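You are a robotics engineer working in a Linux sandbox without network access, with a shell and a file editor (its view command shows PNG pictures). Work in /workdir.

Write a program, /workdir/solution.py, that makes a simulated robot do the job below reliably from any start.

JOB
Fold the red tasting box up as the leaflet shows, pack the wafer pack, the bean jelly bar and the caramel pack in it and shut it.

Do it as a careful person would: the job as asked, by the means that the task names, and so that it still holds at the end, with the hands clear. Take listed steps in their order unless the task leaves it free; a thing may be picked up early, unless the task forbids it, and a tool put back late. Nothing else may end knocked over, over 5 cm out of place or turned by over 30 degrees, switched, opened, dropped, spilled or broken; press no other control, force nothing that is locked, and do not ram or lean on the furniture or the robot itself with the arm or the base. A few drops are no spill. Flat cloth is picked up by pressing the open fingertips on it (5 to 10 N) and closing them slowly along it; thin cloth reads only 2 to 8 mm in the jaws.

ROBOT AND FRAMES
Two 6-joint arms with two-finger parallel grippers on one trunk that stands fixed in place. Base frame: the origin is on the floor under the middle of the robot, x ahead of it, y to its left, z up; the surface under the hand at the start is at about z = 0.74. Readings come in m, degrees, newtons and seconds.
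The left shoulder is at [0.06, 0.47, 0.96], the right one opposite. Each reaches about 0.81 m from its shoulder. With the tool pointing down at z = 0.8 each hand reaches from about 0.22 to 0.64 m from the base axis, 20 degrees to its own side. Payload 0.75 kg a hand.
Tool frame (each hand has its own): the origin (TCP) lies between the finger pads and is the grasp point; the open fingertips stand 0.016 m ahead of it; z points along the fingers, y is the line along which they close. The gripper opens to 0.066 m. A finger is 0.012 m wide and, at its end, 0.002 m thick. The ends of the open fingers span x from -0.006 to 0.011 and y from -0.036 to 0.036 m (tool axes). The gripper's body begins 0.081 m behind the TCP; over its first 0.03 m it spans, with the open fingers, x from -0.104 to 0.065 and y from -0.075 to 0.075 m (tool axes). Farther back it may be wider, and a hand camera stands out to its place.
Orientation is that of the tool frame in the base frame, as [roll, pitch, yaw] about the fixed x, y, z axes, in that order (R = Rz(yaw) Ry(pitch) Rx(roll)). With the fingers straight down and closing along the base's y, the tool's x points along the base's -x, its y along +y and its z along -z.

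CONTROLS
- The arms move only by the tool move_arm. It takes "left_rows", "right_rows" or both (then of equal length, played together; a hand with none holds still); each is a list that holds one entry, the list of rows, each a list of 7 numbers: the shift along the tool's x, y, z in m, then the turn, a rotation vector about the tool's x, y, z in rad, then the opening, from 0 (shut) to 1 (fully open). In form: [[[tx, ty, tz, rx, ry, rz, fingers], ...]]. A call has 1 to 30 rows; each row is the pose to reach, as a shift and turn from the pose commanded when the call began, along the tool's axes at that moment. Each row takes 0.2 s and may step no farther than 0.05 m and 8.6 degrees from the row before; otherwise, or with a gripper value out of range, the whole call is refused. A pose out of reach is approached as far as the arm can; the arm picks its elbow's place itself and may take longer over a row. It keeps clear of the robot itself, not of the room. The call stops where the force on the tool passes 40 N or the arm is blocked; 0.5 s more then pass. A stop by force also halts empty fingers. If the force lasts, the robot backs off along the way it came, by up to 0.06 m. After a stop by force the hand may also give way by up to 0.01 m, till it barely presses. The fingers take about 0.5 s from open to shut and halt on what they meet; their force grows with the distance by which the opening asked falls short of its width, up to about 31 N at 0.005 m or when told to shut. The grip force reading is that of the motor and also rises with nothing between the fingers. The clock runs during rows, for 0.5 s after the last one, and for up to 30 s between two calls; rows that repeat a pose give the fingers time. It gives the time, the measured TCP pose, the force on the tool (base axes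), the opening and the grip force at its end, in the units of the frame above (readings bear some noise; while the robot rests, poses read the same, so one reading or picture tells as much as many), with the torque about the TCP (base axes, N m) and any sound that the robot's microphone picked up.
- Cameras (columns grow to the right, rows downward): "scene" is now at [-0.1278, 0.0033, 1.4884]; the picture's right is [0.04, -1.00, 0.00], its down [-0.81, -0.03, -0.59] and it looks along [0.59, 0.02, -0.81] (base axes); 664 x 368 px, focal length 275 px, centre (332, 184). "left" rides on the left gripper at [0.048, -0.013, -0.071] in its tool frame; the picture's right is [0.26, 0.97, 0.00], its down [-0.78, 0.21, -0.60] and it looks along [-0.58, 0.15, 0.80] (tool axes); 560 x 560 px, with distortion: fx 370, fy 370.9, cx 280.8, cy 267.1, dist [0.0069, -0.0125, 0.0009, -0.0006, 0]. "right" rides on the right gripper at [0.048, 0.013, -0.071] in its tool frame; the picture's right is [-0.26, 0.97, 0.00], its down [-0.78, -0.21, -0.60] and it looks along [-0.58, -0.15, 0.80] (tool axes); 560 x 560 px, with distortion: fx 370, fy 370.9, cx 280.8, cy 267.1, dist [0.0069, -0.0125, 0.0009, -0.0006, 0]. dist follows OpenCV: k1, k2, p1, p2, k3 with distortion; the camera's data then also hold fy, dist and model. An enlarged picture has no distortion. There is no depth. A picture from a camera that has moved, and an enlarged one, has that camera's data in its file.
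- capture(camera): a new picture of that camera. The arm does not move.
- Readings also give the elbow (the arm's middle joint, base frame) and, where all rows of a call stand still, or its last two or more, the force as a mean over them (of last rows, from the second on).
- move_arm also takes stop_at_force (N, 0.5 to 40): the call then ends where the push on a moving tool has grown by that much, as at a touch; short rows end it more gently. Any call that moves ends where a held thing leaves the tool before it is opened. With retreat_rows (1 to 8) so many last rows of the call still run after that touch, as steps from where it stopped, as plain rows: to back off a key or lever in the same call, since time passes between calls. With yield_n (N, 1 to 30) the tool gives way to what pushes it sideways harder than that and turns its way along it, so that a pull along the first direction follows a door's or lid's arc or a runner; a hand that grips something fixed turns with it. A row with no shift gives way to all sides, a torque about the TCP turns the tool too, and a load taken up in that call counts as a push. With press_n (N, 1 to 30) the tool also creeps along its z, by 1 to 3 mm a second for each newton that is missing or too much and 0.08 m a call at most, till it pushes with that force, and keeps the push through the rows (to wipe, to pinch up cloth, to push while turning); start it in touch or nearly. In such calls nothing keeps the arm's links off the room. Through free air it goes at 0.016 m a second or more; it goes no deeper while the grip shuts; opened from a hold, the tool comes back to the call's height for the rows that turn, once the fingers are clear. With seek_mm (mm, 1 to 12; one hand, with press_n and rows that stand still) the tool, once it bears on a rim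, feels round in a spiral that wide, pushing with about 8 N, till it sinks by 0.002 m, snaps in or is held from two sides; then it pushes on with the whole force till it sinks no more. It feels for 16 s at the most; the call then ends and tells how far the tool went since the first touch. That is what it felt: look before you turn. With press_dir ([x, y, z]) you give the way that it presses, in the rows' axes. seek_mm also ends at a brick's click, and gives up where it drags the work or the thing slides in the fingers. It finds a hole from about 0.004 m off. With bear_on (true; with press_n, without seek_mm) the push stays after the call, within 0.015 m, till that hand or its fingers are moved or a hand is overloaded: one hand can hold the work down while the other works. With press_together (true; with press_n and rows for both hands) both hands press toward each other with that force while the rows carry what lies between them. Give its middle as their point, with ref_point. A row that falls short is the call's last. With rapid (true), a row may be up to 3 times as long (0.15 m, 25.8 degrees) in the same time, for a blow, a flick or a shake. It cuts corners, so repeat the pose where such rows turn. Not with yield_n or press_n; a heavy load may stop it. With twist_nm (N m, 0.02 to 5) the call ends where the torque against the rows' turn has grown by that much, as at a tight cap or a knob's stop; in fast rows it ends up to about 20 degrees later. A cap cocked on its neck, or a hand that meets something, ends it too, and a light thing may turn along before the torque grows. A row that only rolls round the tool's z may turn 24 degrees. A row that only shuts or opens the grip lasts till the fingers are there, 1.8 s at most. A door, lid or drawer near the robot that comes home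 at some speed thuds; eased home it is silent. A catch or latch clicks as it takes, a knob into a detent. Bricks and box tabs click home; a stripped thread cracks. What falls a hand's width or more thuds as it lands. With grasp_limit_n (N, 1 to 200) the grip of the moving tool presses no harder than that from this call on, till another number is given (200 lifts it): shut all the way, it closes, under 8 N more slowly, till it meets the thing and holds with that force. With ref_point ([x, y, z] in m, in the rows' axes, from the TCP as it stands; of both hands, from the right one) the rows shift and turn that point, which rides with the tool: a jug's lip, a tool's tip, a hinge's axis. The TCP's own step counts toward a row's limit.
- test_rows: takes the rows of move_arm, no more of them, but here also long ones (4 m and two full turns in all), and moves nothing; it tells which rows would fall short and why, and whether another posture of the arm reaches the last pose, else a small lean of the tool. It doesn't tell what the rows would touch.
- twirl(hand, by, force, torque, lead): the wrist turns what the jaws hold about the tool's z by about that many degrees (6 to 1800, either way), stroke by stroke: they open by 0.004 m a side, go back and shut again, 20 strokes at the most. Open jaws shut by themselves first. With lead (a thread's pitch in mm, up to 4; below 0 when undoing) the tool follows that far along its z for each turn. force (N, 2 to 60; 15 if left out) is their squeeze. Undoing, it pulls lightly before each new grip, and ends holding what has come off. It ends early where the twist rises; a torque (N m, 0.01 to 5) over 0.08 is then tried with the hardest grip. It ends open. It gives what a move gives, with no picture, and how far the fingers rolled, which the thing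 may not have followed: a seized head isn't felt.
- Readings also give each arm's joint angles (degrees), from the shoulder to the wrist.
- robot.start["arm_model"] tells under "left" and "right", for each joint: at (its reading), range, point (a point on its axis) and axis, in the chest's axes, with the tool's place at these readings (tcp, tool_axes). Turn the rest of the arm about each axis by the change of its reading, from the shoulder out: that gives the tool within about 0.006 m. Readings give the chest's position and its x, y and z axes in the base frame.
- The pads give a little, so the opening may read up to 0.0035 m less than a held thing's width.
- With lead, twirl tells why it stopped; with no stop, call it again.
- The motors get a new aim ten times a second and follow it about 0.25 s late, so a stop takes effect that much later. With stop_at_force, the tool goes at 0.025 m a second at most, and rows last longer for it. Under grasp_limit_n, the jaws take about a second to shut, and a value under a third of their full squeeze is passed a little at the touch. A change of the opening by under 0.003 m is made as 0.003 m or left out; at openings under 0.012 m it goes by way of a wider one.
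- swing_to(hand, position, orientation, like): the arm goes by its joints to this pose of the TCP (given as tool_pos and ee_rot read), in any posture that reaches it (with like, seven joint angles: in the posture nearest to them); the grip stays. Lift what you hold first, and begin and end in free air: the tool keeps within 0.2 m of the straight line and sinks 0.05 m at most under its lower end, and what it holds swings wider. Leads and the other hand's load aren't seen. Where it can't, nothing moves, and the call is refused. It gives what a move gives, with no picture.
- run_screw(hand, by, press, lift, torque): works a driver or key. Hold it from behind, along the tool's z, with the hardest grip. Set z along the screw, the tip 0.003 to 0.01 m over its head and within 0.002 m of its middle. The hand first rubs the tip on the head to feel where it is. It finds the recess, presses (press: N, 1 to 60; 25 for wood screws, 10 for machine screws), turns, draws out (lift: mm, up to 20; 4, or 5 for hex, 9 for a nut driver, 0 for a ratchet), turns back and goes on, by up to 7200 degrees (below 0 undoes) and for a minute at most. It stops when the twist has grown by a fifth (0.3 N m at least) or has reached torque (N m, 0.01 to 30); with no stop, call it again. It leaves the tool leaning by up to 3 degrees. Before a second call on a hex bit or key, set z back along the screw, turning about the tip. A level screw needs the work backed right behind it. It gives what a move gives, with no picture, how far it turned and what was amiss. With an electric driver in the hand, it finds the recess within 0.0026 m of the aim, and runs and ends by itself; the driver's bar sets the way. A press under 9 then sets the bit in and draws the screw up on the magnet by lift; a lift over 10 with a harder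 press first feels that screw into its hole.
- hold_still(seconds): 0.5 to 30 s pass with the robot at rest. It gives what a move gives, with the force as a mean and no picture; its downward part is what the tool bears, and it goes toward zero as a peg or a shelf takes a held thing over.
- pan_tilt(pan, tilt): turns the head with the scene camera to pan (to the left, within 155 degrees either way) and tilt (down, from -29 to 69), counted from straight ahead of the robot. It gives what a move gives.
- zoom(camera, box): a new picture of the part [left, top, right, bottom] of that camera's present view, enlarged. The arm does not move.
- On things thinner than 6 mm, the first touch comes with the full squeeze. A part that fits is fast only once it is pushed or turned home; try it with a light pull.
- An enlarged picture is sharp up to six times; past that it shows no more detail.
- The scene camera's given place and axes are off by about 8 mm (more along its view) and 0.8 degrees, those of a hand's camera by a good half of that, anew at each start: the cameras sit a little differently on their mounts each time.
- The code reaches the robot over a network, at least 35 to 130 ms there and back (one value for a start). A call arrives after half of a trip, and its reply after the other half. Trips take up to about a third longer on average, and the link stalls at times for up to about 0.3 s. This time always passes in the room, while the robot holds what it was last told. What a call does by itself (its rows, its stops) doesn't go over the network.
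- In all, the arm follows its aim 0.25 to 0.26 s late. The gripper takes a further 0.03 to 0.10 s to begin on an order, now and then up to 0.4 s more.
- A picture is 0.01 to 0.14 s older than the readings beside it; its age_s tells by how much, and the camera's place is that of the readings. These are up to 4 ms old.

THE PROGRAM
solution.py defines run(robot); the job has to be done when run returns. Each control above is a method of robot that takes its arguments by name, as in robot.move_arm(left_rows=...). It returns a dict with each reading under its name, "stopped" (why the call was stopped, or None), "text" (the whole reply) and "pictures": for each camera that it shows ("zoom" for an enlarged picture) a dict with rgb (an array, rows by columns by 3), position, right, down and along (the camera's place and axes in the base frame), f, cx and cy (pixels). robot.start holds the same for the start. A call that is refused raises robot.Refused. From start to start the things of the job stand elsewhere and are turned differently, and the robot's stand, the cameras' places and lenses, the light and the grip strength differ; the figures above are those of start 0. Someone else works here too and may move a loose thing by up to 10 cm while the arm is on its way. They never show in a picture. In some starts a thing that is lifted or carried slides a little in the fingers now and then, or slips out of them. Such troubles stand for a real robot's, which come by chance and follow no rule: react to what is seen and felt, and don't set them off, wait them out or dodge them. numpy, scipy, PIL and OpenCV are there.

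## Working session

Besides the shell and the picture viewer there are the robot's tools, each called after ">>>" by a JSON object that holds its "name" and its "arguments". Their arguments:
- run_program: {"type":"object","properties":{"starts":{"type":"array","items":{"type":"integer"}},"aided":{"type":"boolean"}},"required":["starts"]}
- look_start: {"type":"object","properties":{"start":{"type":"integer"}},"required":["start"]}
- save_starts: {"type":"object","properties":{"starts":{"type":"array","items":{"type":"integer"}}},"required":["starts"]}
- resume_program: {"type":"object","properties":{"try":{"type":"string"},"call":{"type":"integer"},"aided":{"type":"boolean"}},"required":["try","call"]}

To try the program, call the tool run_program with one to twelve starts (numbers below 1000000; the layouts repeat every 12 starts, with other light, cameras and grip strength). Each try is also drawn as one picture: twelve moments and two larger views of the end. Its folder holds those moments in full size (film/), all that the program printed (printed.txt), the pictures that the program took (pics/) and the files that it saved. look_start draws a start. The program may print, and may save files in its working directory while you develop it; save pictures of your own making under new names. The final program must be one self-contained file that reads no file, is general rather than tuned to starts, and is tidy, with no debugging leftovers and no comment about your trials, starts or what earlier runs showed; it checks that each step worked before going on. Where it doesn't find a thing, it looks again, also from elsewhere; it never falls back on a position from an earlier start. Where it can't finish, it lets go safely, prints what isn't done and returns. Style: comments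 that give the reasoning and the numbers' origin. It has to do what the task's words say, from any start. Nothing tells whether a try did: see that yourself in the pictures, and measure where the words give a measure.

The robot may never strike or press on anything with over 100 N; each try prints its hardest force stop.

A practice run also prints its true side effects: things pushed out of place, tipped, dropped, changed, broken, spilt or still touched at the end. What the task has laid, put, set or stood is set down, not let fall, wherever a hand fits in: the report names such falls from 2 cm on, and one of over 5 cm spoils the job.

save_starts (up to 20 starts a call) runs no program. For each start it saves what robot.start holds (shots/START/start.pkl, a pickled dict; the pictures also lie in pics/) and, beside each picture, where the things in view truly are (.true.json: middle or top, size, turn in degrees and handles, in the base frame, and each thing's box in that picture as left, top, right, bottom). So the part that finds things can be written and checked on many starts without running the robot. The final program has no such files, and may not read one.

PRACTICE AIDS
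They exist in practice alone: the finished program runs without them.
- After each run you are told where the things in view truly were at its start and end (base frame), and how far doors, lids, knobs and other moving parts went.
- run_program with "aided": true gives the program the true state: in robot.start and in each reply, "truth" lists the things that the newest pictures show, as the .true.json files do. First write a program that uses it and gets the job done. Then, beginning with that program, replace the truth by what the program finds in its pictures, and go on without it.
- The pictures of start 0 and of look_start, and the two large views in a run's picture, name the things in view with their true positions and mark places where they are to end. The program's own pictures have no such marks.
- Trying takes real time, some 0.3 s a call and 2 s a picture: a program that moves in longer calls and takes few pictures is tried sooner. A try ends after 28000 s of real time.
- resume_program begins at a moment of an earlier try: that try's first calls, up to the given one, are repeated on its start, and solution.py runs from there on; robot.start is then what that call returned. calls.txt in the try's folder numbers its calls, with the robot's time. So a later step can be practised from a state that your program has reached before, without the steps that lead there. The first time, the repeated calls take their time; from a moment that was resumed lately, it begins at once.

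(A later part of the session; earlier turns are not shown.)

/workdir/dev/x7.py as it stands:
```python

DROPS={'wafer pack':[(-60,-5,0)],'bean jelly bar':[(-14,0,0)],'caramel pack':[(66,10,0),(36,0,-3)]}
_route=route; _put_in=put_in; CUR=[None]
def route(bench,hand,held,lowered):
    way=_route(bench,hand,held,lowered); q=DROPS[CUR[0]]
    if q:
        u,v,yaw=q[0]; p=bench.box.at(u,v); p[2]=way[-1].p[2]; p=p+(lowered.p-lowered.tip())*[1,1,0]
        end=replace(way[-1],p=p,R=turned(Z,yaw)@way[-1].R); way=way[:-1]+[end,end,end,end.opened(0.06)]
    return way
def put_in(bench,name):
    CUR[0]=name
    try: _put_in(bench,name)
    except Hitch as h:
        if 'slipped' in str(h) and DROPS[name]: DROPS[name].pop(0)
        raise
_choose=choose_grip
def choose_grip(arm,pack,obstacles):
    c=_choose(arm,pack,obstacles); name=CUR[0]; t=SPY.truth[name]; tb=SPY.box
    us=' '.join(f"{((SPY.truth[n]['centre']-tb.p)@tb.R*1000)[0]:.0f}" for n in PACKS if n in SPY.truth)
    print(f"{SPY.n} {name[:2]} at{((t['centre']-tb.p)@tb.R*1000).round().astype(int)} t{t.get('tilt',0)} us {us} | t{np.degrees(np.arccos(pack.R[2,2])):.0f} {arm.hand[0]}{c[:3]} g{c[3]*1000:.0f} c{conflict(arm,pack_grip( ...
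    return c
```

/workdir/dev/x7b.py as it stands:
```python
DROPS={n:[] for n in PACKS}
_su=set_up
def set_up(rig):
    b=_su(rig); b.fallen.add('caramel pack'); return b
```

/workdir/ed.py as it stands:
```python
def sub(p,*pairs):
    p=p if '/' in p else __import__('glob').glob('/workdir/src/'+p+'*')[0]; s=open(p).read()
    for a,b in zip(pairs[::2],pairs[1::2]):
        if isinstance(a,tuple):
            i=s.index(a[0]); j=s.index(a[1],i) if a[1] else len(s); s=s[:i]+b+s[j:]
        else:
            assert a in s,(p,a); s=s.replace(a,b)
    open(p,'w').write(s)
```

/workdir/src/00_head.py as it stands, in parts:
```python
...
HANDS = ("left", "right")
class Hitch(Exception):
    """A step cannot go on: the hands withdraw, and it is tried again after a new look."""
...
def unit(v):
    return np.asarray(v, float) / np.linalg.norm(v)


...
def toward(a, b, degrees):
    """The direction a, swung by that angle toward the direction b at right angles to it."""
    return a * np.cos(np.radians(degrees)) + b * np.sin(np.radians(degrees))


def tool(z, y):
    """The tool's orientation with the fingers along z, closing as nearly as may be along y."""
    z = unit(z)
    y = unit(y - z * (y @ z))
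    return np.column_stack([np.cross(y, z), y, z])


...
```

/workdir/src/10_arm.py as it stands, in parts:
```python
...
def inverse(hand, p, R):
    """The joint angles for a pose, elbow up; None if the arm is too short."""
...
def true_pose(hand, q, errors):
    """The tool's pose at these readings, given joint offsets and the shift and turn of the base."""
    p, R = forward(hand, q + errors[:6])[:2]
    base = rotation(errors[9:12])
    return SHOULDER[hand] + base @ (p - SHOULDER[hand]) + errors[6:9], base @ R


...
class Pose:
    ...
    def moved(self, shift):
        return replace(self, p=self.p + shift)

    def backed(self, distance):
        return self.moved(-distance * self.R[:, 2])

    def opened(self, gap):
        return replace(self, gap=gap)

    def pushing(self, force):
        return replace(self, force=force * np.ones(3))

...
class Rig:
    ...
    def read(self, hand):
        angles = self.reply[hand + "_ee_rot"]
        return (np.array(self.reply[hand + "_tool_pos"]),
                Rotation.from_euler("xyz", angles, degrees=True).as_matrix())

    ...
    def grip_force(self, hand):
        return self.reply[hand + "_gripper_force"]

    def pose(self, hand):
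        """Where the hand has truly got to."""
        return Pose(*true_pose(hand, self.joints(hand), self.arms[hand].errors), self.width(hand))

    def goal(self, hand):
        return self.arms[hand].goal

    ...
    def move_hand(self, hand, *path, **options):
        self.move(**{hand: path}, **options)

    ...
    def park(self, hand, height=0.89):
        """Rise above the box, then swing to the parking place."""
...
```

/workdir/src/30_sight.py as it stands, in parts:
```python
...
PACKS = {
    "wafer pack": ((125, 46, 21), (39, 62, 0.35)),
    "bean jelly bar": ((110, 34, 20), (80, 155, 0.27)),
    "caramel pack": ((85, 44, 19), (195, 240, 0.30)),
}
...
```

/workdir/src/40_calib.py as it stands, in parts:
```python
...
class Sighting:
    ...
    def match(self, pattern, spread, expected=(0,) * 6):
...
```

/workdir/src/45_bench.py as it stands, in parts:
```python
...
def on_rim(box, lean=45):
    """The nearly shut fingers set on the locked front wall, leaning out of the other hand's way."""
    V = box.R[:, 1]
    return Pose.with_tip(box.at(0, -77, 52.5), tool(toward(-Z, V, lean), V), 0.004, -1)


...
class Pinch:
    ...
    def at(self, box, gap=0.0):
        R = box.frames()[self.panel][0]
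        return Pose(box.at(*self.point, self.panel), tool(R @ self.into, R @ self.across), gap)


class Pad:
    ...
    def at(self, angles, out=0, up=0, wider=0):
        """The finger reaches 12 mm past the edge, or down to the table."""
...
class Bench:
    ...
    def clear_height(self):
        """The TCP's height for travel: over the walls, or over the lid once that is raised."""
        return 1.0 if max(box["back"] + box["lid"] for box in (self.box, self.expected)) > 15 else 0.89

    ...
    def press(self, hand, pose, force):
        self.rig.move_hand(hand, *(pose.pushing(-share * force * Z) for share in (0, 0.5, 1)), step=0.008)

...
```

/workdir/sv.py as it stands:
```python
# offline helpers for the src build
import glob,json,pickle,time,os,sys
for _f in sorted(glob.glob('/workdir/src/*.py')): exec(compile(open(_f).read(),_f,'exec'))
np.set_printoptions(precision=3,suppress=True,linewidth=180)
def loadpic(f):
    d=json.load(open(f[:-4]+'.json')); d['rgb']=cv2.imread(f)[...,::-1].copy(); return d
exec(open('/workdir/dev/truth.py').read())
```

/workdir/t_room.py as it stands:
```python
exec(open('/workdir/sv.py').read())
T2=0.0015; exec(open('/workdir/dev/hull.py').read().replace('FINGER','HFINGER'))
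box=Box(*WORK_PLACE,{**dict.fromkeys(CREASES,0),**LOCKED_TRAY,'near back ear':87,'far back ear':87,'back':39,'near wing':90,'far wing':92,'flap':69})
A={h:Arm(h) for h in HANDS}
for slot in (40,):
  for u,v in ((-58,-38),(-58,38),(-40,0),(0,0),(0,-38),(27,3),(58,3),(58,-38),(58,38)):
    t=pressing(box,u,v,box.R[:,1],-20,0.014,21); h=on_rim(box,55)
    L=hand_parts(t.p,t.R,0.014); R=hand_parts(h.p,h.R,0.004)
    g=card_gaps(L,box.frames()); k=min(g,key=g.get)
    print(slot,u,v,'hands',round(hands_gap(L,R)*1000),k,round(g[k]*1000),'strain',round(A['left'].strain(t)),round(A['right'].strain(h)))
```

```bash
cd /workdir; python3 - <<'E'
from ed import sub
sub('45','def on_rim(box, lean=45):','def on_rim(box, u=0):','box.at(0, -77, 52.5), tool(toward(-Z, V, lean), V)','box.at(u, -77, 52.5), tool(V - Z, V)',
'''        pose = self.rig.goal(hand).pushing(0)
        self.rig.move_hand(hand, pose, pose.moved(0.02 * Z), pose.moved(0.07 * Z), step=0.03)
''','''        pose = self.rig.goal(hand).pushing(0)
        # Nearly shut fingers may have caught an edge between them, and are drawn off it lengthwise.
        free = pose.backed(0.03) if pose.gap < 0.01 else pose.moved(0.02 * Z)
        self.rig.move_hand(hand, pose, free, free.moved(0.05 * Z).opened(max(pose.gap, 0.014)), step=0.03)
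''',
'''            for hand in HANDS:
                self.rig.park(hand, self.clear_height())
        except Hitch as hitch:''','''            for hand in HANDS:
                if self.rig.grip_force(hand) > 0.8:
                    raise Hitch(f"something hangs on the {hand} hand")
                self.rig.park(hand, self.clear_height())
        except Hitch as hitch:''')
sub('60','on_rim(box, 55)','on_rim(box, -55 * np.sign(slot))','np.clip(v, -38, 38), box.R[:, 1], -20,','np.clip(v, -35, 35), box.R[:, 1], -22,',
'''    legs = zip([0 * Z, *shifts], shifts)
    bench.press(hand, touch, 6)
    bench.rig.move_hand(hand, *(touch.moved(b).pushing(3 * unit(b - a) - 6 * Z) for a, b in legs), step=0.01)
''','''    bench.press(hand, touch, 6)
    for start, end in zip([0 * Z, *shifts], shifts):
        bench.rig.move_hand(hand, touch.moved(end).pushing(3 * unit(end - start) - 6 * Z), step=0.01)
''','(slot - 13, slot)','(slot - 17, slot)')
E
sed -i 's/for slot in (40,):/for slot in (-35,40):/; s/on_rim(box,55)/on_rim(box,-55*np.sign(slot))/; s/38)/35)/g; s/-20,0.014/-22,0.014/' t_room.py; python3 t_room.py; python3 - <<'E'
# grip force readings at the end of steps, before parking
import glob,re
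import collections
c=collections.Counter()
for f in glob.glob('/workdir/runs/073*/log.txt')+glob.glob('/workdir/runs/063*/log.txt'):
    L=open(f).read().split('\n'); last={}
    for l in L:
        m=re.match(r'\d+ \w+<(\w+)',l)
        if not m: continue
        for h,g in re.findall(r' ([LR]) e\S+ w\S+ g(\S+)',l):
            if m[1]=='park' and h in last and last[h][0] not in('park','withdraw') and last[h][1]>0.4: print(f[14:26],last[h],l[:40])
            last[h]=(m[1],float(g))
E
./mk2 resume=073_start226:516:4-5 x7.py x7b.py
```

```text
-35 -58 -35 hands 31 ('f-', 'near side') 5 strain 0 0
-35 -58 35 hands 64 ('camera', 'near wing') 1 strain 0 0
-35 -40 0 hands 43 ('f+', 'floor') 17 strain 0 0
-35 0 0 hands 12 ('f+', 'floor') 17 strain 0 0
-35 0 -35 hands 6 ('f+', 'floor') 17 strain 0 0
-35 27 3 hands 14 ('f+', 'floor') 16 strain 0 0
-35 58 3 hands 14 ('f+', 'far side') 4 strain 0 0
-35 58 -35 hands -13 ('f+', 'far side') 5 strain 0 0
-35 58 35 hands 37 ('camera', 'far wing') -1 strain 0 0
40 -58 -35 hands -13 ('f-', 'near side') 5 strain 0 0
40 -58 35 hands 37 ('camera', 'near wing') 1 strain 0 0
40 -40 0 hands 12 ('f+', 'floor') 17 strain 0 0
40 0 0 hands 12 ('f+', 'floor') 17 strain 0 0
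40 0 -35 hands 6 ('f+', 'floor') 17 strain 0 0
40 27 3 hands 33 ('f+', 'floor') 16 strain 0 0
40 58 3 hands 46 ('f+', 'far side') 4 strain 0 0
40 58 -35 hands 28 ('f+', 'far side') 5 strain 0 0
40 58 35 hands 64 ('camera', 'far wing') -1 strain 0 0
2159 lines
```

>>> {"name": "resume_program", "arguments": {"try": "073_start226", "call": 516, "aided": true}}

```text
start 226: the program ran to its end; ended at 1121 s after 82 calls; force stops 0; side effects: taster caramels was dropped, not set down; caramel pack was let fall 6 cm into its place; picture: runs/079_start226/film.png
truly, at the start (base frame, m): red tasting box middle [0.43, 0.036, 0.741], turned 25.0 degrees; wafer pack middle [0.533, -0.28, 0.75], turned -17.0 degrees; red tasting box inside top [0.429, 0.037, 0.743], turned 25.0 degrees; bean jelly bar middle [0.342, -0.262, 0.75], turned -19.0 degrees; caramel pack middle [0.52, 0.376, 0.749], turned 20.0 degrees; red tasting box back wall middle [0.384, 0.132, 0.741], turned to -0.0 degrees (shut 90.0, open 0.0); red tasting box left back ear middle [0.28, 0.081, 0.741], turned to 0.0 degrees (shut 90.0, open 0.0); red tasting box lid middle [0.341, 0.223, 0.741], turned to -0.0 degrees (shut 90.0, open 0.0); red tasting box left side middle [0.325, -0.014, 0.741], turned to 0.0 degrees (shut 90.0, open 0.0); red tasting box left lid wing middle [0.244, 0.18, 0.741], turned to 0.0 degrees (shut 90.0, open 0.0); red tasting box left front ear middle [0.371, -0.111, 0.741], turned to -0.0 degrees (shut 90.0, open 0.0); red tasting box right back ear middle [0.489, 0.181, 0.741], turned to 0.0 degrees (shut 90.0, open 0.0); red tasting box inner wall middle [0.499, -0.111, 0.741], turned to -0.0 degrees (shut 90.0, open 0.0); red tasting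 box right lid wing middle [0.436, 0.271, 0.741], turned to 0.0 degrees (shut 90.0, open 0.0); red tasting box wall top middle [0.487, -0.086, 0.741], turned to -0.0 degrees (shut 90.0, open 0.0); red tasting box right side middle [0.535, 0.085, 0.741], turned to 0.0 degrees (shut 90.0, open 0.0)
truly, at the end (base frame, m): short divider middle [0.307, -0.47, 0.762], turned -90.0 degrees; short divider middle [0.343, -0.47, 0.762], turned -90.0 degrees; short divider middle [0.379, -0.47, 0.762], turned -90.0 degrees; short divider stand middle [0.343, -0.47, 0.748], turned -90.0 degrees; clear cover middle [0.52, -0.47, 0.775], turned -90.0 degrees; long divider middle [0.317, -0.76, 0.762], turned -90.0 degrees; long divider middle [0.353, -0.76, 0.762], turned -90.0 degrees; long divider stand middle [0.335, -0.76, 0.748], turned -90.0 degrees; wooden gift tray middle [0.5, -0.76, 0.757], turned -90.0 degrees; red tasting box wall top middle [0.38, -0.068, 0.791], turned to 82.0 degrees (shut 90.0, open 0.0); red tasting box back wall middle [0.378, 0.093, 0.766], turned to 88.4 degrees (shut 90.0, open 0.0)
truly, parts that move: red tasting box back wall turns from 90 (shut) to 0 (open) degrees: -0 at the start, -0 to 90.5 on the way, 88.4 at the end; red tasting box left back ear turns from 90 (shut) to 0 (open) degrees: 0 at the start, 0 to 90 on the way, 89.5 at the end; red tasting box lid turns from 90 (shut) to 0 (open) degrees: -0 at the start, -0.5 to 94 on the way, 94 at the end; red tasting box left side turns from 90 (shut) to 0 (open) degrees: 0 at the start, 0 to 89.6 on the way, 89.6 at the end; red tasting box left lid wing turns from 90 (shut) to 0 (open) degrees: 0 at the start, 0 to 89.4 on the way, 89.4 at the end; red tasting box left front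 ear turns from 90 (shut) to 0 (open) degrees: -0 at the start, -0 to -0 on the way, -0 at the end; red tasting box right back ear turns from 90 (shut) to 0 (open) degrees: 0 at the start, 0 to 90 on the way, 89.5 at the end; red tasting box inner wall turns from 90 (shut) to 0 (open) degrees: -0 at the start, -0 to 98.9 on the way, 97.1 at the end
resume 516 988.3
531 ca at[38  4 11] t0 us -54 -2 38 | t3 r(-1, 5, 0) g64 c12
557 ca at[40 -2 11] t0 us -53 -11 40 | t3 r(-1, 5, 0) g53 c2
The box is folded, packed and shut.
extra: {}
```

```bash
cd /workdir; grep -v 'window\|^cpu\|from_above\|park' runs/079_start226/log.txt | sed 's/; the commanded.*//; s/(the readings.*//' | cut -c1-170 | sed '/== shut/,$d' | tail -n +5
```

```text
== put_in ('caramel pack',)
532 swing<enter R e0,-1,-1 w65.8 g0.0 F10 | 377,13,0.5 
533 swing<enter L e-2,-1,-1 w35.0 g0.0 F14 | 377,13,0.5 
534 send<enter L e1,1,0 w14.1 g0.1 F4 R e-1,-1,-1 w3.5 g0.1 F4 | 377,13,0.5 
536 send<press R e-1,0,0 w2.1 g0.1 F18 | 377,13,0.5 fr=90 | wa324,17,13,89 be376,14,13,90 ca416,18,12,-91
537 send<press L e0,1,1 w14.2 g0.8 F12 | 377,13,0.5 
538 send<slide L e0,1,1 w13.9 g0.1 F13 | 377,13,0.5  | wa324,17,13,89 be366,12,13,90 ca405,15,12,-90
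539 send<slide L e-5,-4,1 w14.2 g0.3 F20 | 377,13,0.5  | wa324,17,13,89 be366,12,13,90 ca417,11,12,-90
540 send<unpress L e-4,-2,0 w14.1 g0.1 F6 | 377,13,0.5 
541 send<unpress R e1,-1,0 w13.6 g0.1 F5 | 377,13,0.5 fr=90
## 546 put_in>375,14,0.7  ERR nf+90 ff+90 +1.2,-27.0,+0.2
== put_in ('caramel pack',)
558 swing<come_over R e-3,1,-1 w65.9 g0.0 F19 | 377,13,0.5 
559 send<come_over R e-1,1,0 w53.0 g0.0 F5 | 377,13,0.5 
561 send<put_in R e0,0,0 w53.0 g0.0 F4 | 377,13,0.5 
562 send<grip R e0,0,0 w53.0 g0.0 F4 | 377,13,0.5 
563 send<grip R e0,0,-1 w43.7 g5.5 F5 | 377,13,0.5 
564 send<put_in R e1,-1,-2 w43.7 g5.5 F6 | 377,13,0.5  | wa324,17,13,89 be366,12,13,90 ca417,10,41,-90
565 send<put_in R e0,-2,-2 w43.7 g5.6 F23 | 377,13,0.5  | wa324,17,13,89 be366,12,13,90 ca426,15,80,-89
567 send<set_down R e2,0,0 w43.7 g5.6 F26 | 377,13,0.5  | wa324,17,13,89 be366,12,13,90 ca425,16,16,-89
568 send<set_down R e0,0,-1 w43.7 g5.8 F12 | 377,13,0.5  | wa324,17,13,89 be366,12,13,90 ca423,17,12,-89
569 send<set_down R e-1,0,3 w49.8 g0.1 F6 | 379,13,0.8 F=89 | wa325,16,13,89 be367,11,13,90 ca424,16,12,-89
## 572 put_in>377,14,1.0  ERR nf+90 ff+90 +1.4,-26.9,+0.3
```

```bash
cd /workdir; cat > sl.py <<'E'
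exec(open('sv.py').read())
for d in sorted(sum((glob.glob('runs/'+a) for a in sys.argv[1:]),[])):
    if not os.path.exists(d+'/log.pkl'): continue
    L=pickle.load(open(d+'/log.pkl','rb')); M=pickle.load(open(d+'/marks.pkl','rb'))
    if not M: continue
    err={h:np.array(e) for h,e in list(M.values())[-1]['errors'].items()}
    cur=None; out=[]
    for n,c,g,r in L:
        if c!='move_arm' or 'truth' not in r: continue
        held=None
        for h in HANDS:
            if r[h+'_grip_width']>0.025 and r[h+'_gripper_force']>2.5 and g[h]['gap']==0:
                q=inverse(h,np.array(r[h+'_tool_pos']),Rotation.from_euler('xyz',r[h+'_ee_rot'],degrees=True).as_matrix())
                p,R=true_pose(h,q,err[h])
                for t in r['truth']:
                    if t['name'] in PACKS and np.linalg.norm(t['centre']-p)<0.05 and abs(PACKS[t['name']][0][1]/1000-r[h+'_grip_width'])<0.003: held=(t['name'],(t['centre']-p)@R*1000,t.get('tilt',0))
        if held:
            if cur!=held[0]: out.append(f'| {held[0][:2]}'); cur=held[0]
            out.append(f'{held[1][2]:.0f}'+(f't{held[2]}' if held[2]>3 else ''))
        else:
            if cur and 'held thing' in (r.get('stopped') or ''): out.append('LOST')
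            cur=None
    if out: print(d[5:],' '.join(out))
E
python3 sl.py '05[4-9]_*' '06[0-4]_*' '073_*'
```

```text
054_start5 | wa 12 13 16 14 | be 14 15 14 14 | ca 15 15 16 16 16
054_start7 | wa 11 12t9 13t11 13 | be 14 14 14 13 | ca 14 14 14 14 14
059_start0 | wa 16 15 21t4 19 | be 15 | be 16 18 | ca 14 13 13 13
059_start1 | wa 16 15 | wa 16 | be 14 14 14 11 14 | ca 15 15 15 15 14
059_start3 | wa 13 14 14 15 | be 14 14 16 15 | ca 13 13 12 12 12
059_start5 | wa 11 12 14 13 | be 13 13 13 13 | ca 14 14 14t4 14 14
060_start102 | wa 13 13 15 14 | be 16 16 15 15 | ca 15 14 15 14 14
060_start103 | wa 11 12t8 12t8 12
060_start104 | wa 15 14 13 13 | be 15 15 17 17 | ca 13 14 12 13 16
060_start105 | wa 14 14 14 15 | be 16 16 15 16 | ca 15 15 15 14 14
060_start106 | wa 14 14 13 13 | be 17 17 18 18 | ca 16 16 16 16 15
060_start107 | wa 15 15 14 14 14 | be 15 15 14 15 | ca 15 14 13 19 12
060_start108 | wa 15 14 13 14 | be 16 16 20 19 | ca 16 16 17 16
060_start109 | wa 15 14 15 15 | be 14 14 14 14 14 | ca 16 16 16 16 16
060_start110 | wa 14 15 12 13 | be 14 15 14 13 | ca 15 14 14 12 12
060_start112 | wa 14 14 12 12 | be 15 16 16 | ca 19 19 24 15 15
061_start201 | wa 15 14 14 15 | be 14 14 14 14 | ca 15 15 15t7 15 14 | wa 26
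061_start202 | wa 16 16 15 15 | be 16 16 18 17 | ca 14 14 14 14 14
061_start203 | wa 13 13 13 14 13 | be 15 14 14 | ca 14 14 13 13 12
061_start204 | wa 13 14 14 14 | be 12 12 13 13 | ca 15 15 15 15 | wa 26
061_start205 | wa 13 12 14 13 | be 15 15 15 7 14 | ca 14 13 13 14 14
061_start206 | wa 13 13 10 10 | be 14 15 15 15 | ca 14 15t5
061_start207 | wa 14 13 13 13 | be 15 14 19 18 | ca 14 15 14 13 14 | wa 25 25 24 25 14 | wa 26 26 26 LOST | wa 12 12 13 13 12 | wa 15 15 LOST
061_start208 | wa 14 14 14 13 | be 15 15 16 15 | ca 14 14 13 13 12 | wa 26 27 27 26 17 | wa 25 24 25 25 17
061_start209 | wa 16 15 17 17 | be 12 12 8 | ca 16 15 16t5 15 15 | wa 26
061_start210 | wa 16 16 18 18 | be 15 15 14 14 | ca 15 15 15 15 15
061_start211 | wa 13 13t8 14t10 14 | be 15 15 14 14 | ca 15 15 16 15 15
061_start212 | wa 15 15 13 13 | be 16 16 18 18 | ca 14 16 16 15 15
062_start107 | wa 15 15 | wa 19t33 19t33 | wa 25 24 23t9 21 | be 16 16 | be 22t180 22t180 | be 18t150 18t150 19t177 19t178 | ca 16 15
063_start207 | wa 13 13 11 12 | be 14 14 15 15 | ca 23 | ca 14 15 14t13 14t11 14t10
063_start214 | wa 14 14 14 14 | be 15 16 17 16 | ca 14 14 15 14 14
063_start215 | wa 16 16 15 16 | be 15 15 14 14 | ca 15 14 14 19 14
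063_start216 | wa 14 15 14 15 | be 14 14 15 14 | ca 13 13 13 12
063_start217 | wa 16 15 16 16 | be 13 14 13 13 | ca 13 14 19 19 19
063_start220 | wa 15 15 13 13 | be 15 15 16 15 | ca 13 13 13 11 12
063_start221 | wa 11 10 12 11 | be 15 15 -1 14 | ca 16 | ca 16 16 16
063_start223 | wa 11 11t8 12t10 12t4 | be 15 15 15 19 | ca 15 14 14 13 14
063_start224 | wa 15 15 13 13 | be 16 16 18 17 | ca 16 16 18 15 16
064_start107 | wa 14 14 15 15
073_start225 | wa 15 15 15 15 | be 15 15 15 14 | ca 16 15 15t4 15 14
073_start226 | wa 12 13 12 12 | be 15 15 17 17 | ca 16 16 20 21 LOST
073_start227 | wa 15 14 15 15 | be 15 14 14 13 | ca 16 15 15 17 11t8
073_start228 | wa 16 15 15 14 | be 14 15 LOST | be 15 16 16 16 | ca 12 12 12 11
073_start229 | wa 14 13 14 15 | be 14 14 14 13 | ca 11 11 12 12 11
073_start230 | wa 16 16 14 14 | be 15 15 15 14 | ca 15 14 13 13 13
073_start232 | wa 13 14 13 13 | be 17 16 20 20 | ca 16 15 14t4 11 14
073_start233 | wa 10 11 13 12 | be 13 13 12 13 | ca 16 16 | ca 15 12t10
073_start234 | wa 15 15 16 14 | be 16 16 LOST | be 15 14 15 15 | ca 14 14 15 15 14
073_start236 | wa 16 16 13 14 | be 15 15 17 16 | ca 15 14 18 17 12t10
```

```bash
cd /workdir; cp -r src src.bak079; wc -l src/*; cat src/60_pack*
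```

```text
   81 src/00_head.py
  353 src/10_arm.py
  103 src/20_box.py
  505 src/30_sight.py
  119 src/40_calib.py
  199 src/45_bench.py
  383 src/50_fold.py
  205 src/60_pack.py
   94 src/70_run.py
 2042 total
# ---------------------------------------------------------------- packing

# The packs lie side by side with their lengths along v. Each is lowered where the fingers
# have room and then slid over; the jelly bar so pushes the wafer pack on toward the wall.
# name: u where it is lowered and u where it is let go, in mm
SLOTS = {"wafer pack": (-35, -43), "bean jelly bar": (20, -4), "caramel pack": (47, 44)}
GRIP_DEPTH = 0.009      # the wedge-shaped fingers take up less room the less deep they reach
GRIP_FORCE = 4.5        # soft food keeps a dent from 7 N on
# Around these spots on either side of the box, a hand has room for any grip.
OPEN_TABLE = {"left": np.array([0.43, 0.44, TABLE]), "right": np.array([0.48, -0.21, TABLE])}


def pack_grip(pack, end, lean, roll=0, gap=0.0):
    """The hand across the pack's middle. It leans toward the end that its camera is at, and rolls sideways."""
    camera, up = end * pack.R[:, 0], pack.R[:, 2]
    R = turned(camera, roll) @ leaning(camera, lean, up)
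    return Pose.with_tip(pack.middle + (pack.size[2] / 2 - GRIP_DEPTH) * up, R, gap)


def obstacles_near(pack, box, view, name):
    """Points on all that a hand could meet at this pack: the box, the other packs and the table's bounds."""
    def grid(*spans):
        return np.mgrid[spans].reshape(3, -1).T + TABLE * Z

    wall = grid(np.s_[0.1:0.9:0.02], np.s_[ROOM_WALL:0.7:0.01], np.s_[0:0.36:0.02])
    # The other gift set's cover is clear and hard to see, and the leaflet leans back
    # somewhere along the far side. All the room that either may take is kept out of.
    gift_set = grid(np.s_[0.25:0.72:0.01], np.s_[-0.355:-0.5:-0.008], np.s_[0.01:0.08:0.02])
    leaflet = grid(np.s_[0.62:0.66:0.01], np.s_[-0.14:0.36:0.01], np.s_[0:0.3:0.015])
    leaflet[:, 0] += 0.6 * (leaflet[:, 2] - TABLE)
    others = [view.on_plane(pixels[::7], pack.middle[2] + pack.size[2] / 2)
              for other in PACKS if other != name for _, pixels in sighted(view, other)]
    points = np.vstack([box.surface(), wall, gift_set, leaflet, *others])
    return points[np.linalg.norm(points - pack.middle, axis=1) < 0.35]


def intrusion(pose, points):
    """How many mm the deepest of these points is inside the hand: a wedge of fingers, then the body."""
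    x, y, behind = ((points - pose.tip()) @ pose.R * [1, 1, -1] / MM).T
    jaw = pose.gap / 2 / MM
    return np.min([np.interp(behind, (0, 51, 84, 85), (6, 22, 29, 65)) - x,
                   np.interp(behind, (0, 51, 96, 97), (6, 22, 40, 118)) + x,
                   np.interp(behind, (0, 51, 87, 88), (jaw + 2.5, jaw + 27, jaw + 28, 76)) - np.abs(y),
                   behind], axis=0).max()


def conflict(arm, pose, obstacles):
    """By how many mm a pose is too near an obstacle, or by how many degrees out of the arm's range."""
    return max(0, intrusion(pose, obstacles) + 4) + arm.strain(pose)


def choose_grip(arm, pack, obstacles):
    """The squarest and widest grip that is in reach and clear of the obstacles."""
    facing = pack.R[:, 0] @ unit((SHOULDER[arm.hand] - pack.middle) * [1, 1, 0])

    def cost(choice):
        end, lean, roll, gap = choice
        pose = pack_grip(pack, *choice)
        tilt = np.degrees(np.arccos(np.clip(-pose.R[2, 2], -1, 1)))
        return 3 * conflict(arm, pose, obstacles) + 0.2 * tilt + 1.5 * abs(roll) - gap / MM - 5 * end * facing

    # The wrist cannot turn its camera away from the shoulder. Rolled by over 12 degrees,
    # one finger would miss the pack.
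    return min(product([end for end in (-1, 1) if end * facing > -0.35], range(0, 46, 5), range(-12, 13, 4),
                       pack.size[1] + np.array([0.02, 0.014, 0.009])), key=cost)


def choose_touch(arm, pack, obstacles):
    """Where on the pack's top, and how leaning, both fingertips have the most room."""
    homeward = unit((SHOULDER[arm.hand] - pack.middle) * [1, 1, 0])
    touches = [(Pose.with_tip(pack.middle + pack.R @ [along, 0, pack.size[2] / 2] + 0.006 * np.sin(np.radians(lean)) * Z,
                              leaning(turned(Z, heading) @ homeward, lean), 0.014), lean, heading, along)
               for lean in range(0, 46, 9) for heading in range(-90, 91, 15)
               for along in np.linspace(-1, 1, 5) * (pack.size[0] / 2 - 0.02)]

    def cost(touch):
        pose, lean, heading, along = touch
        room = max(0, intrusion(pose, obstacles) + 12)
        return 3 * conflict(arm, pose, obstacles) + room + 0.2 * lean + 0.02 * abs(heading) + 0.1 * abs(along) / MM

    return min(touches, key=cost)[0]


def is_packed(bench, name):
    """Whether the pack's wrapper shows inside the walls, and clear of where the wings come down."""
    view, box = bench.eye.box_view, bench.box
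    length, width, height = PACKS[name][0]
    mask = ndimage.binary_opening(pack_colour(view, name), iterations=1)
    points = view.on_plane(np.argwhere(mask)[:, ::-1], TABLE + (2 * HALF_CARD + height) * MM)
    u, v, _ = ((points - box.p) @ box.R / MM).T
    near = (np.abs(u) < 110) & (np.abs(v) < 100)
    pixel = np.linalg.norm(view.p - box.p) / view.f[0] / MM
    if np.count_nonzero(near) * pixel ** 2 < 0.15 * length * width:
        return False
    # The wings come down 85 mm from the middle. The near wall hides that place, so the
    # pack's far edge has to tell; the colour test puts it up to 5 mm too near.
    return width - 85 < np.percentile(u[near], 99) < 79 and np.percentile(np.abs(v[near]), 99) < 80


def is_holding(rig, hand, pack):
    return abs(rig.width(hand) - pack.size[1]) < 0.008 and rig.grip_force(hand) > 1


def set_down(rig, hand, pack, *path):
    """Take a held pack along just over these poses, let it bear, and open the jaws barely."""
    rig.move_hand(hand, *(pose.moved(0.004 * Z) for pose in path), step=0.01)
    rig.settle(hand)
    rig.move_hand(hand, path[-1], path[-1].pushing(-1.5 * Z), step=0.01)
    free = path[-1].opened(pack.size[1] + 0.006)
    rig.move_hand(hand, free, free.moved(0.02 * Z), free.moved(0.08 * Z), step=0.015)


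def route(bench, hand, held, lowered):
    """From the grip to above the slot, 20 mm over the walls and round the far side of the raised lid."""
    box = bench.box
    points = [(150, 330, 115), (150, 60, 115)] if (held.p - box.p) @ box.R[:, 1] > 0.11 else []
    lifted = held.moved(0.075 * Z)
    onward = [*(replace(lowered, p=box.at(*point)) for point in points), lowered.moved(0.07 * Z)]
    return [held.moved(0.03 * Z), lifted, bench.rig.halfway(hand, lifted, onward[0]), *onward]


def come_over(bench, hand, name, seen, pose, up):
    """Bring the hand to 20 mm over a pose, and see that the pack is still where it was seen."""
    rig = bench.rig
    rig.swing(hand, rig.overhead(hand, pose.moved(0.06 * up), 0.89))
    rig.move_hand(hand, pose.moved(0.06 * up), pose.moved(0.02 * up), grasp_limit_n=200)
    if bench.eye.has_moved(seen, lambda view: pack_colour(view, name)):
        raise Hitch(f"the {name} has been moved")
    rig.settle(hand)


def slide(bench, hand, touch, *shifts):
    """Slide a pack under the fingertips, which grip it better than the table or the card does."""
    bench.press(hand, touch, 6)
    for start, end in zip([0 * Z, *shifts], shifts):
        bench.rig.move_hand(hand, touch.moved(end).pushing(3 * unit(end - start) - 6 * Z), step=0.01)
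    bench.unpress(hand)


def make_room(bench, name, pack):
    """Slide a pack that lies in the box to its slot, and a little beyond to push its neighbour away."""
    box = bench.box
    u, v, height = (pack.middle - box.p) @ box.R / MM
    # Open jaws need 50 mm to a side wall; these nearly shut ones 32 mm.
    slot = min(SLOTS[name][0], 40)
    touch = pressing(box, np.clip(u, -58, 58), np.clip(v, -35, 35), box.R[:, 1], -22, 0.014,
                     height + pack.size[2] / 2 / MM)
    bench.enter_holding("left", touch.moved(0.02 * Z), on_rim(box, -55 * np.sign(slot)), 10)
    slide(bench, "left", touch, *(box.R @ [goal - u, 3 - v, 0] * MM for goal in (slot - 17, slot)))
    bench.unpress("right")


def put_in(bench, name):
    """Set a pack down in its slot; or, where the fingers have no room to grip it, only slide it clear."""
    rig, box = bench.rig, bench.box
    pack = bench.eye.find_pack(name, name in bench.fallen)
    seen = bench.eye.zoom(pack.middle, 0.2)
    hand = nearer_hand(pack.middle)
    arm, obstacles = rig.arms[hand], obstacles_near(pack, box, seen, name)
    end, lean, roll, gap = choose_grip(arm, pack, obstacles)
    grip = pack_grip(pack, end, lean, roll, gap)
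    is_level, is_inside = pack.R[2, 2] > 0.98, np.all(np.abs((pack.middle - box.p) @ box.R)[:2] < [0.1, 0.09])
    bench.made_room = is_level and is_inside and conflict(arm, grip, obstacles) > 4 and not bench.made_room
    if bench.made_room:
        make_room(bench, name, pack)
        return
    cramped = lean > 30 or conflict(arm, pack_grip(pack, end, lean, 0, pack.size[1] + 0.014), obstacles) > 2
    to_open = (OPEN_TABLE[hand] - pack.middle) * [1, 1, 0]
    # A grip that has failed before may have met something that is not known.
    if (cramped or name in bench.fallen) and is_level and not is_inside and np.linalg.norm(to_open) > 0.05:
        touch = choose_touch(arm, pack, obstacles)
        come_over(bench, hand, name, seen, touch, Z)
        slide(bench, hand, touch, unit(to_open) * min(0.09, np.linalg.norm(to_open)))
        bench.fallen.discard(name)
        return
    lowered, slid = (pack_grip(Pack(box.at(u, 3, HALF_CARD + pack.size[2] / 2 / MM), box.R @ turned(Z, 90),
                                    pack.size), 1 if hand == "left" else -1, lean) for u in SLOTS[name])
    way = route(bench, hand, grip.opened(0), lowered)
    come_over(bench, hand, name, seen, grip, pack.R[:, 2])
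    try:
        rig.move_hand(hand, grip)
        if (grip.p - rig.pose(hand).p) @ grip.R[:, 2] > GRIP_DEPTH - 0.002:
            raise Hitch(f"the fingers have no room at the {name}")
        bench.grip(hand, grip, GRIP_FORCE)
        for path, step in ((way[:1], 0.01), (way[1:], 0.025)):
            if not is_holding(rig, hand, pack):
                raise Hitch(f"the {name} is not square in the fingers")
            rig.move_hand(hand, *path, step=step)
        if not is_holding(rig, hand, pack):
            raise Hitch(f"the {name} has slipped out")
        bench.check_unmoved()
        rig.settle(hand)
        set_down(rig, hand, pack, way[-1], lowered, slid)
        bench.fallen.discard(name)
    except Hitch:
        if is_holding(rig, hand, pack):
            # It goes back to where it came from, by the way it came.
            nearest = np.argmin([np.linalg.norm(pose.p - rig.pose(hand).p) for pose in way])
            rig.move_hand(hand, *way[nearest::-1])
            set_down(rig, hand, pack, grip.opened(0))
        else:
            bench.fallen.add(name)
        raise
```

```bash
cd /workdir; cat mk2; cat sl.py
```

```text
#!/usr/bin/env python3
"""mk2 final | mk2 [stages=a-b] [resume=RUN:CALL[:a-b] ...] [extra.py ...]"""
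import sys,glob,pickle,py_compile
a=sys.argv[1:]; src=''.join(open(f).read() for f in sorted(glob.glob('/workdir/src/*.py')))
if a!=['final']:
    src+=''.join(open('/workdir/dev/'+f).read() for f in ['truth.py','spy.py'])
    for x in a:
        if x.startswith('stages='): src+=f"ONLY={tuple(map(int,x[7:].split('-')))}\n"
        elif x.startswith('resume='):
            run,n,*st=x[7:].split(':'); d=glob.glob(f'/workdir/runs/{run}*')[0]; M=pickle.load(open(d+'/marks.pkl','rb'))
            t=[r['t'] for k,c,g,r in pickle.load(open(d+'/log.pkl','rb')) if k<=int(n) and 't' in r][-1]
            src+=f"RESUMES.append({dict(M[int(n)],n=int(n),t=t,only=tuple(map(int,st[0].split('-'))) if st else None)})\n"
        else: src+=open('/workdir/dev/'+x).read()
open('/workdir/solution.py','w').write(src); py_compile.compile('/workdir/solution.py',doraise=True); print(src.count('\n'),'lines')
exec(open('sv.py').read())
for d in sorted(sum((glob.glob('runs/'+a) for a in sys.argv[1:]),[])):
    if not os.path.exists(d+'/log.pkl'): continue
    L=pickle.load(open(d+'/log.pkl','rb')); M=pickle.load(open(d+'/marks.pkl','rb'))
    if not M: continue
    err={h:np.array(e) for h,e in list(M.values())[-1]['errors'].items()}
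    cur=None; out=[]
    for n,c,g,r in L:
        if c!='move_arm' or 'truth' not in r: continue
        held=None
        for h in HANDS:
            if r[h+'_grip_width']>0.025 and r[h+'_gripper_force']>2.5 and g[h]['gap']==0:
                q=inverse(h,np.array(r[h+'_tool_pos']),Rotation.from_euler('xyz',r[h+'_ee_rot'],degrees=True).as_matrix())
                p,R=true_pose(h,q,err[h])
                for t in r['truth']:
                    if t['name'] in PACKS and np.linalg.norm(t['centre']-p)<0.05 and abs(PACKS[t['name']][0][1]/1000-r[h+'_grip_width'])<0.003: held=(t['name'],(t['centre']-p)@R*1000,t.get('tilt',0))
        if held:
            if cur!=held[0]: out.append(f'| {held[0][:2]}'); cur=held[0]
            out.append(f'{held[1][2]:.0f}'+(f't{held[2]}' if held[2]>3 else ''))
        else:
            if cur and 'held thing' in (r.get('stopped') or ''): out.append('LOST')
            cur=None
    if out: print(d[5:],' '.join(out))
```

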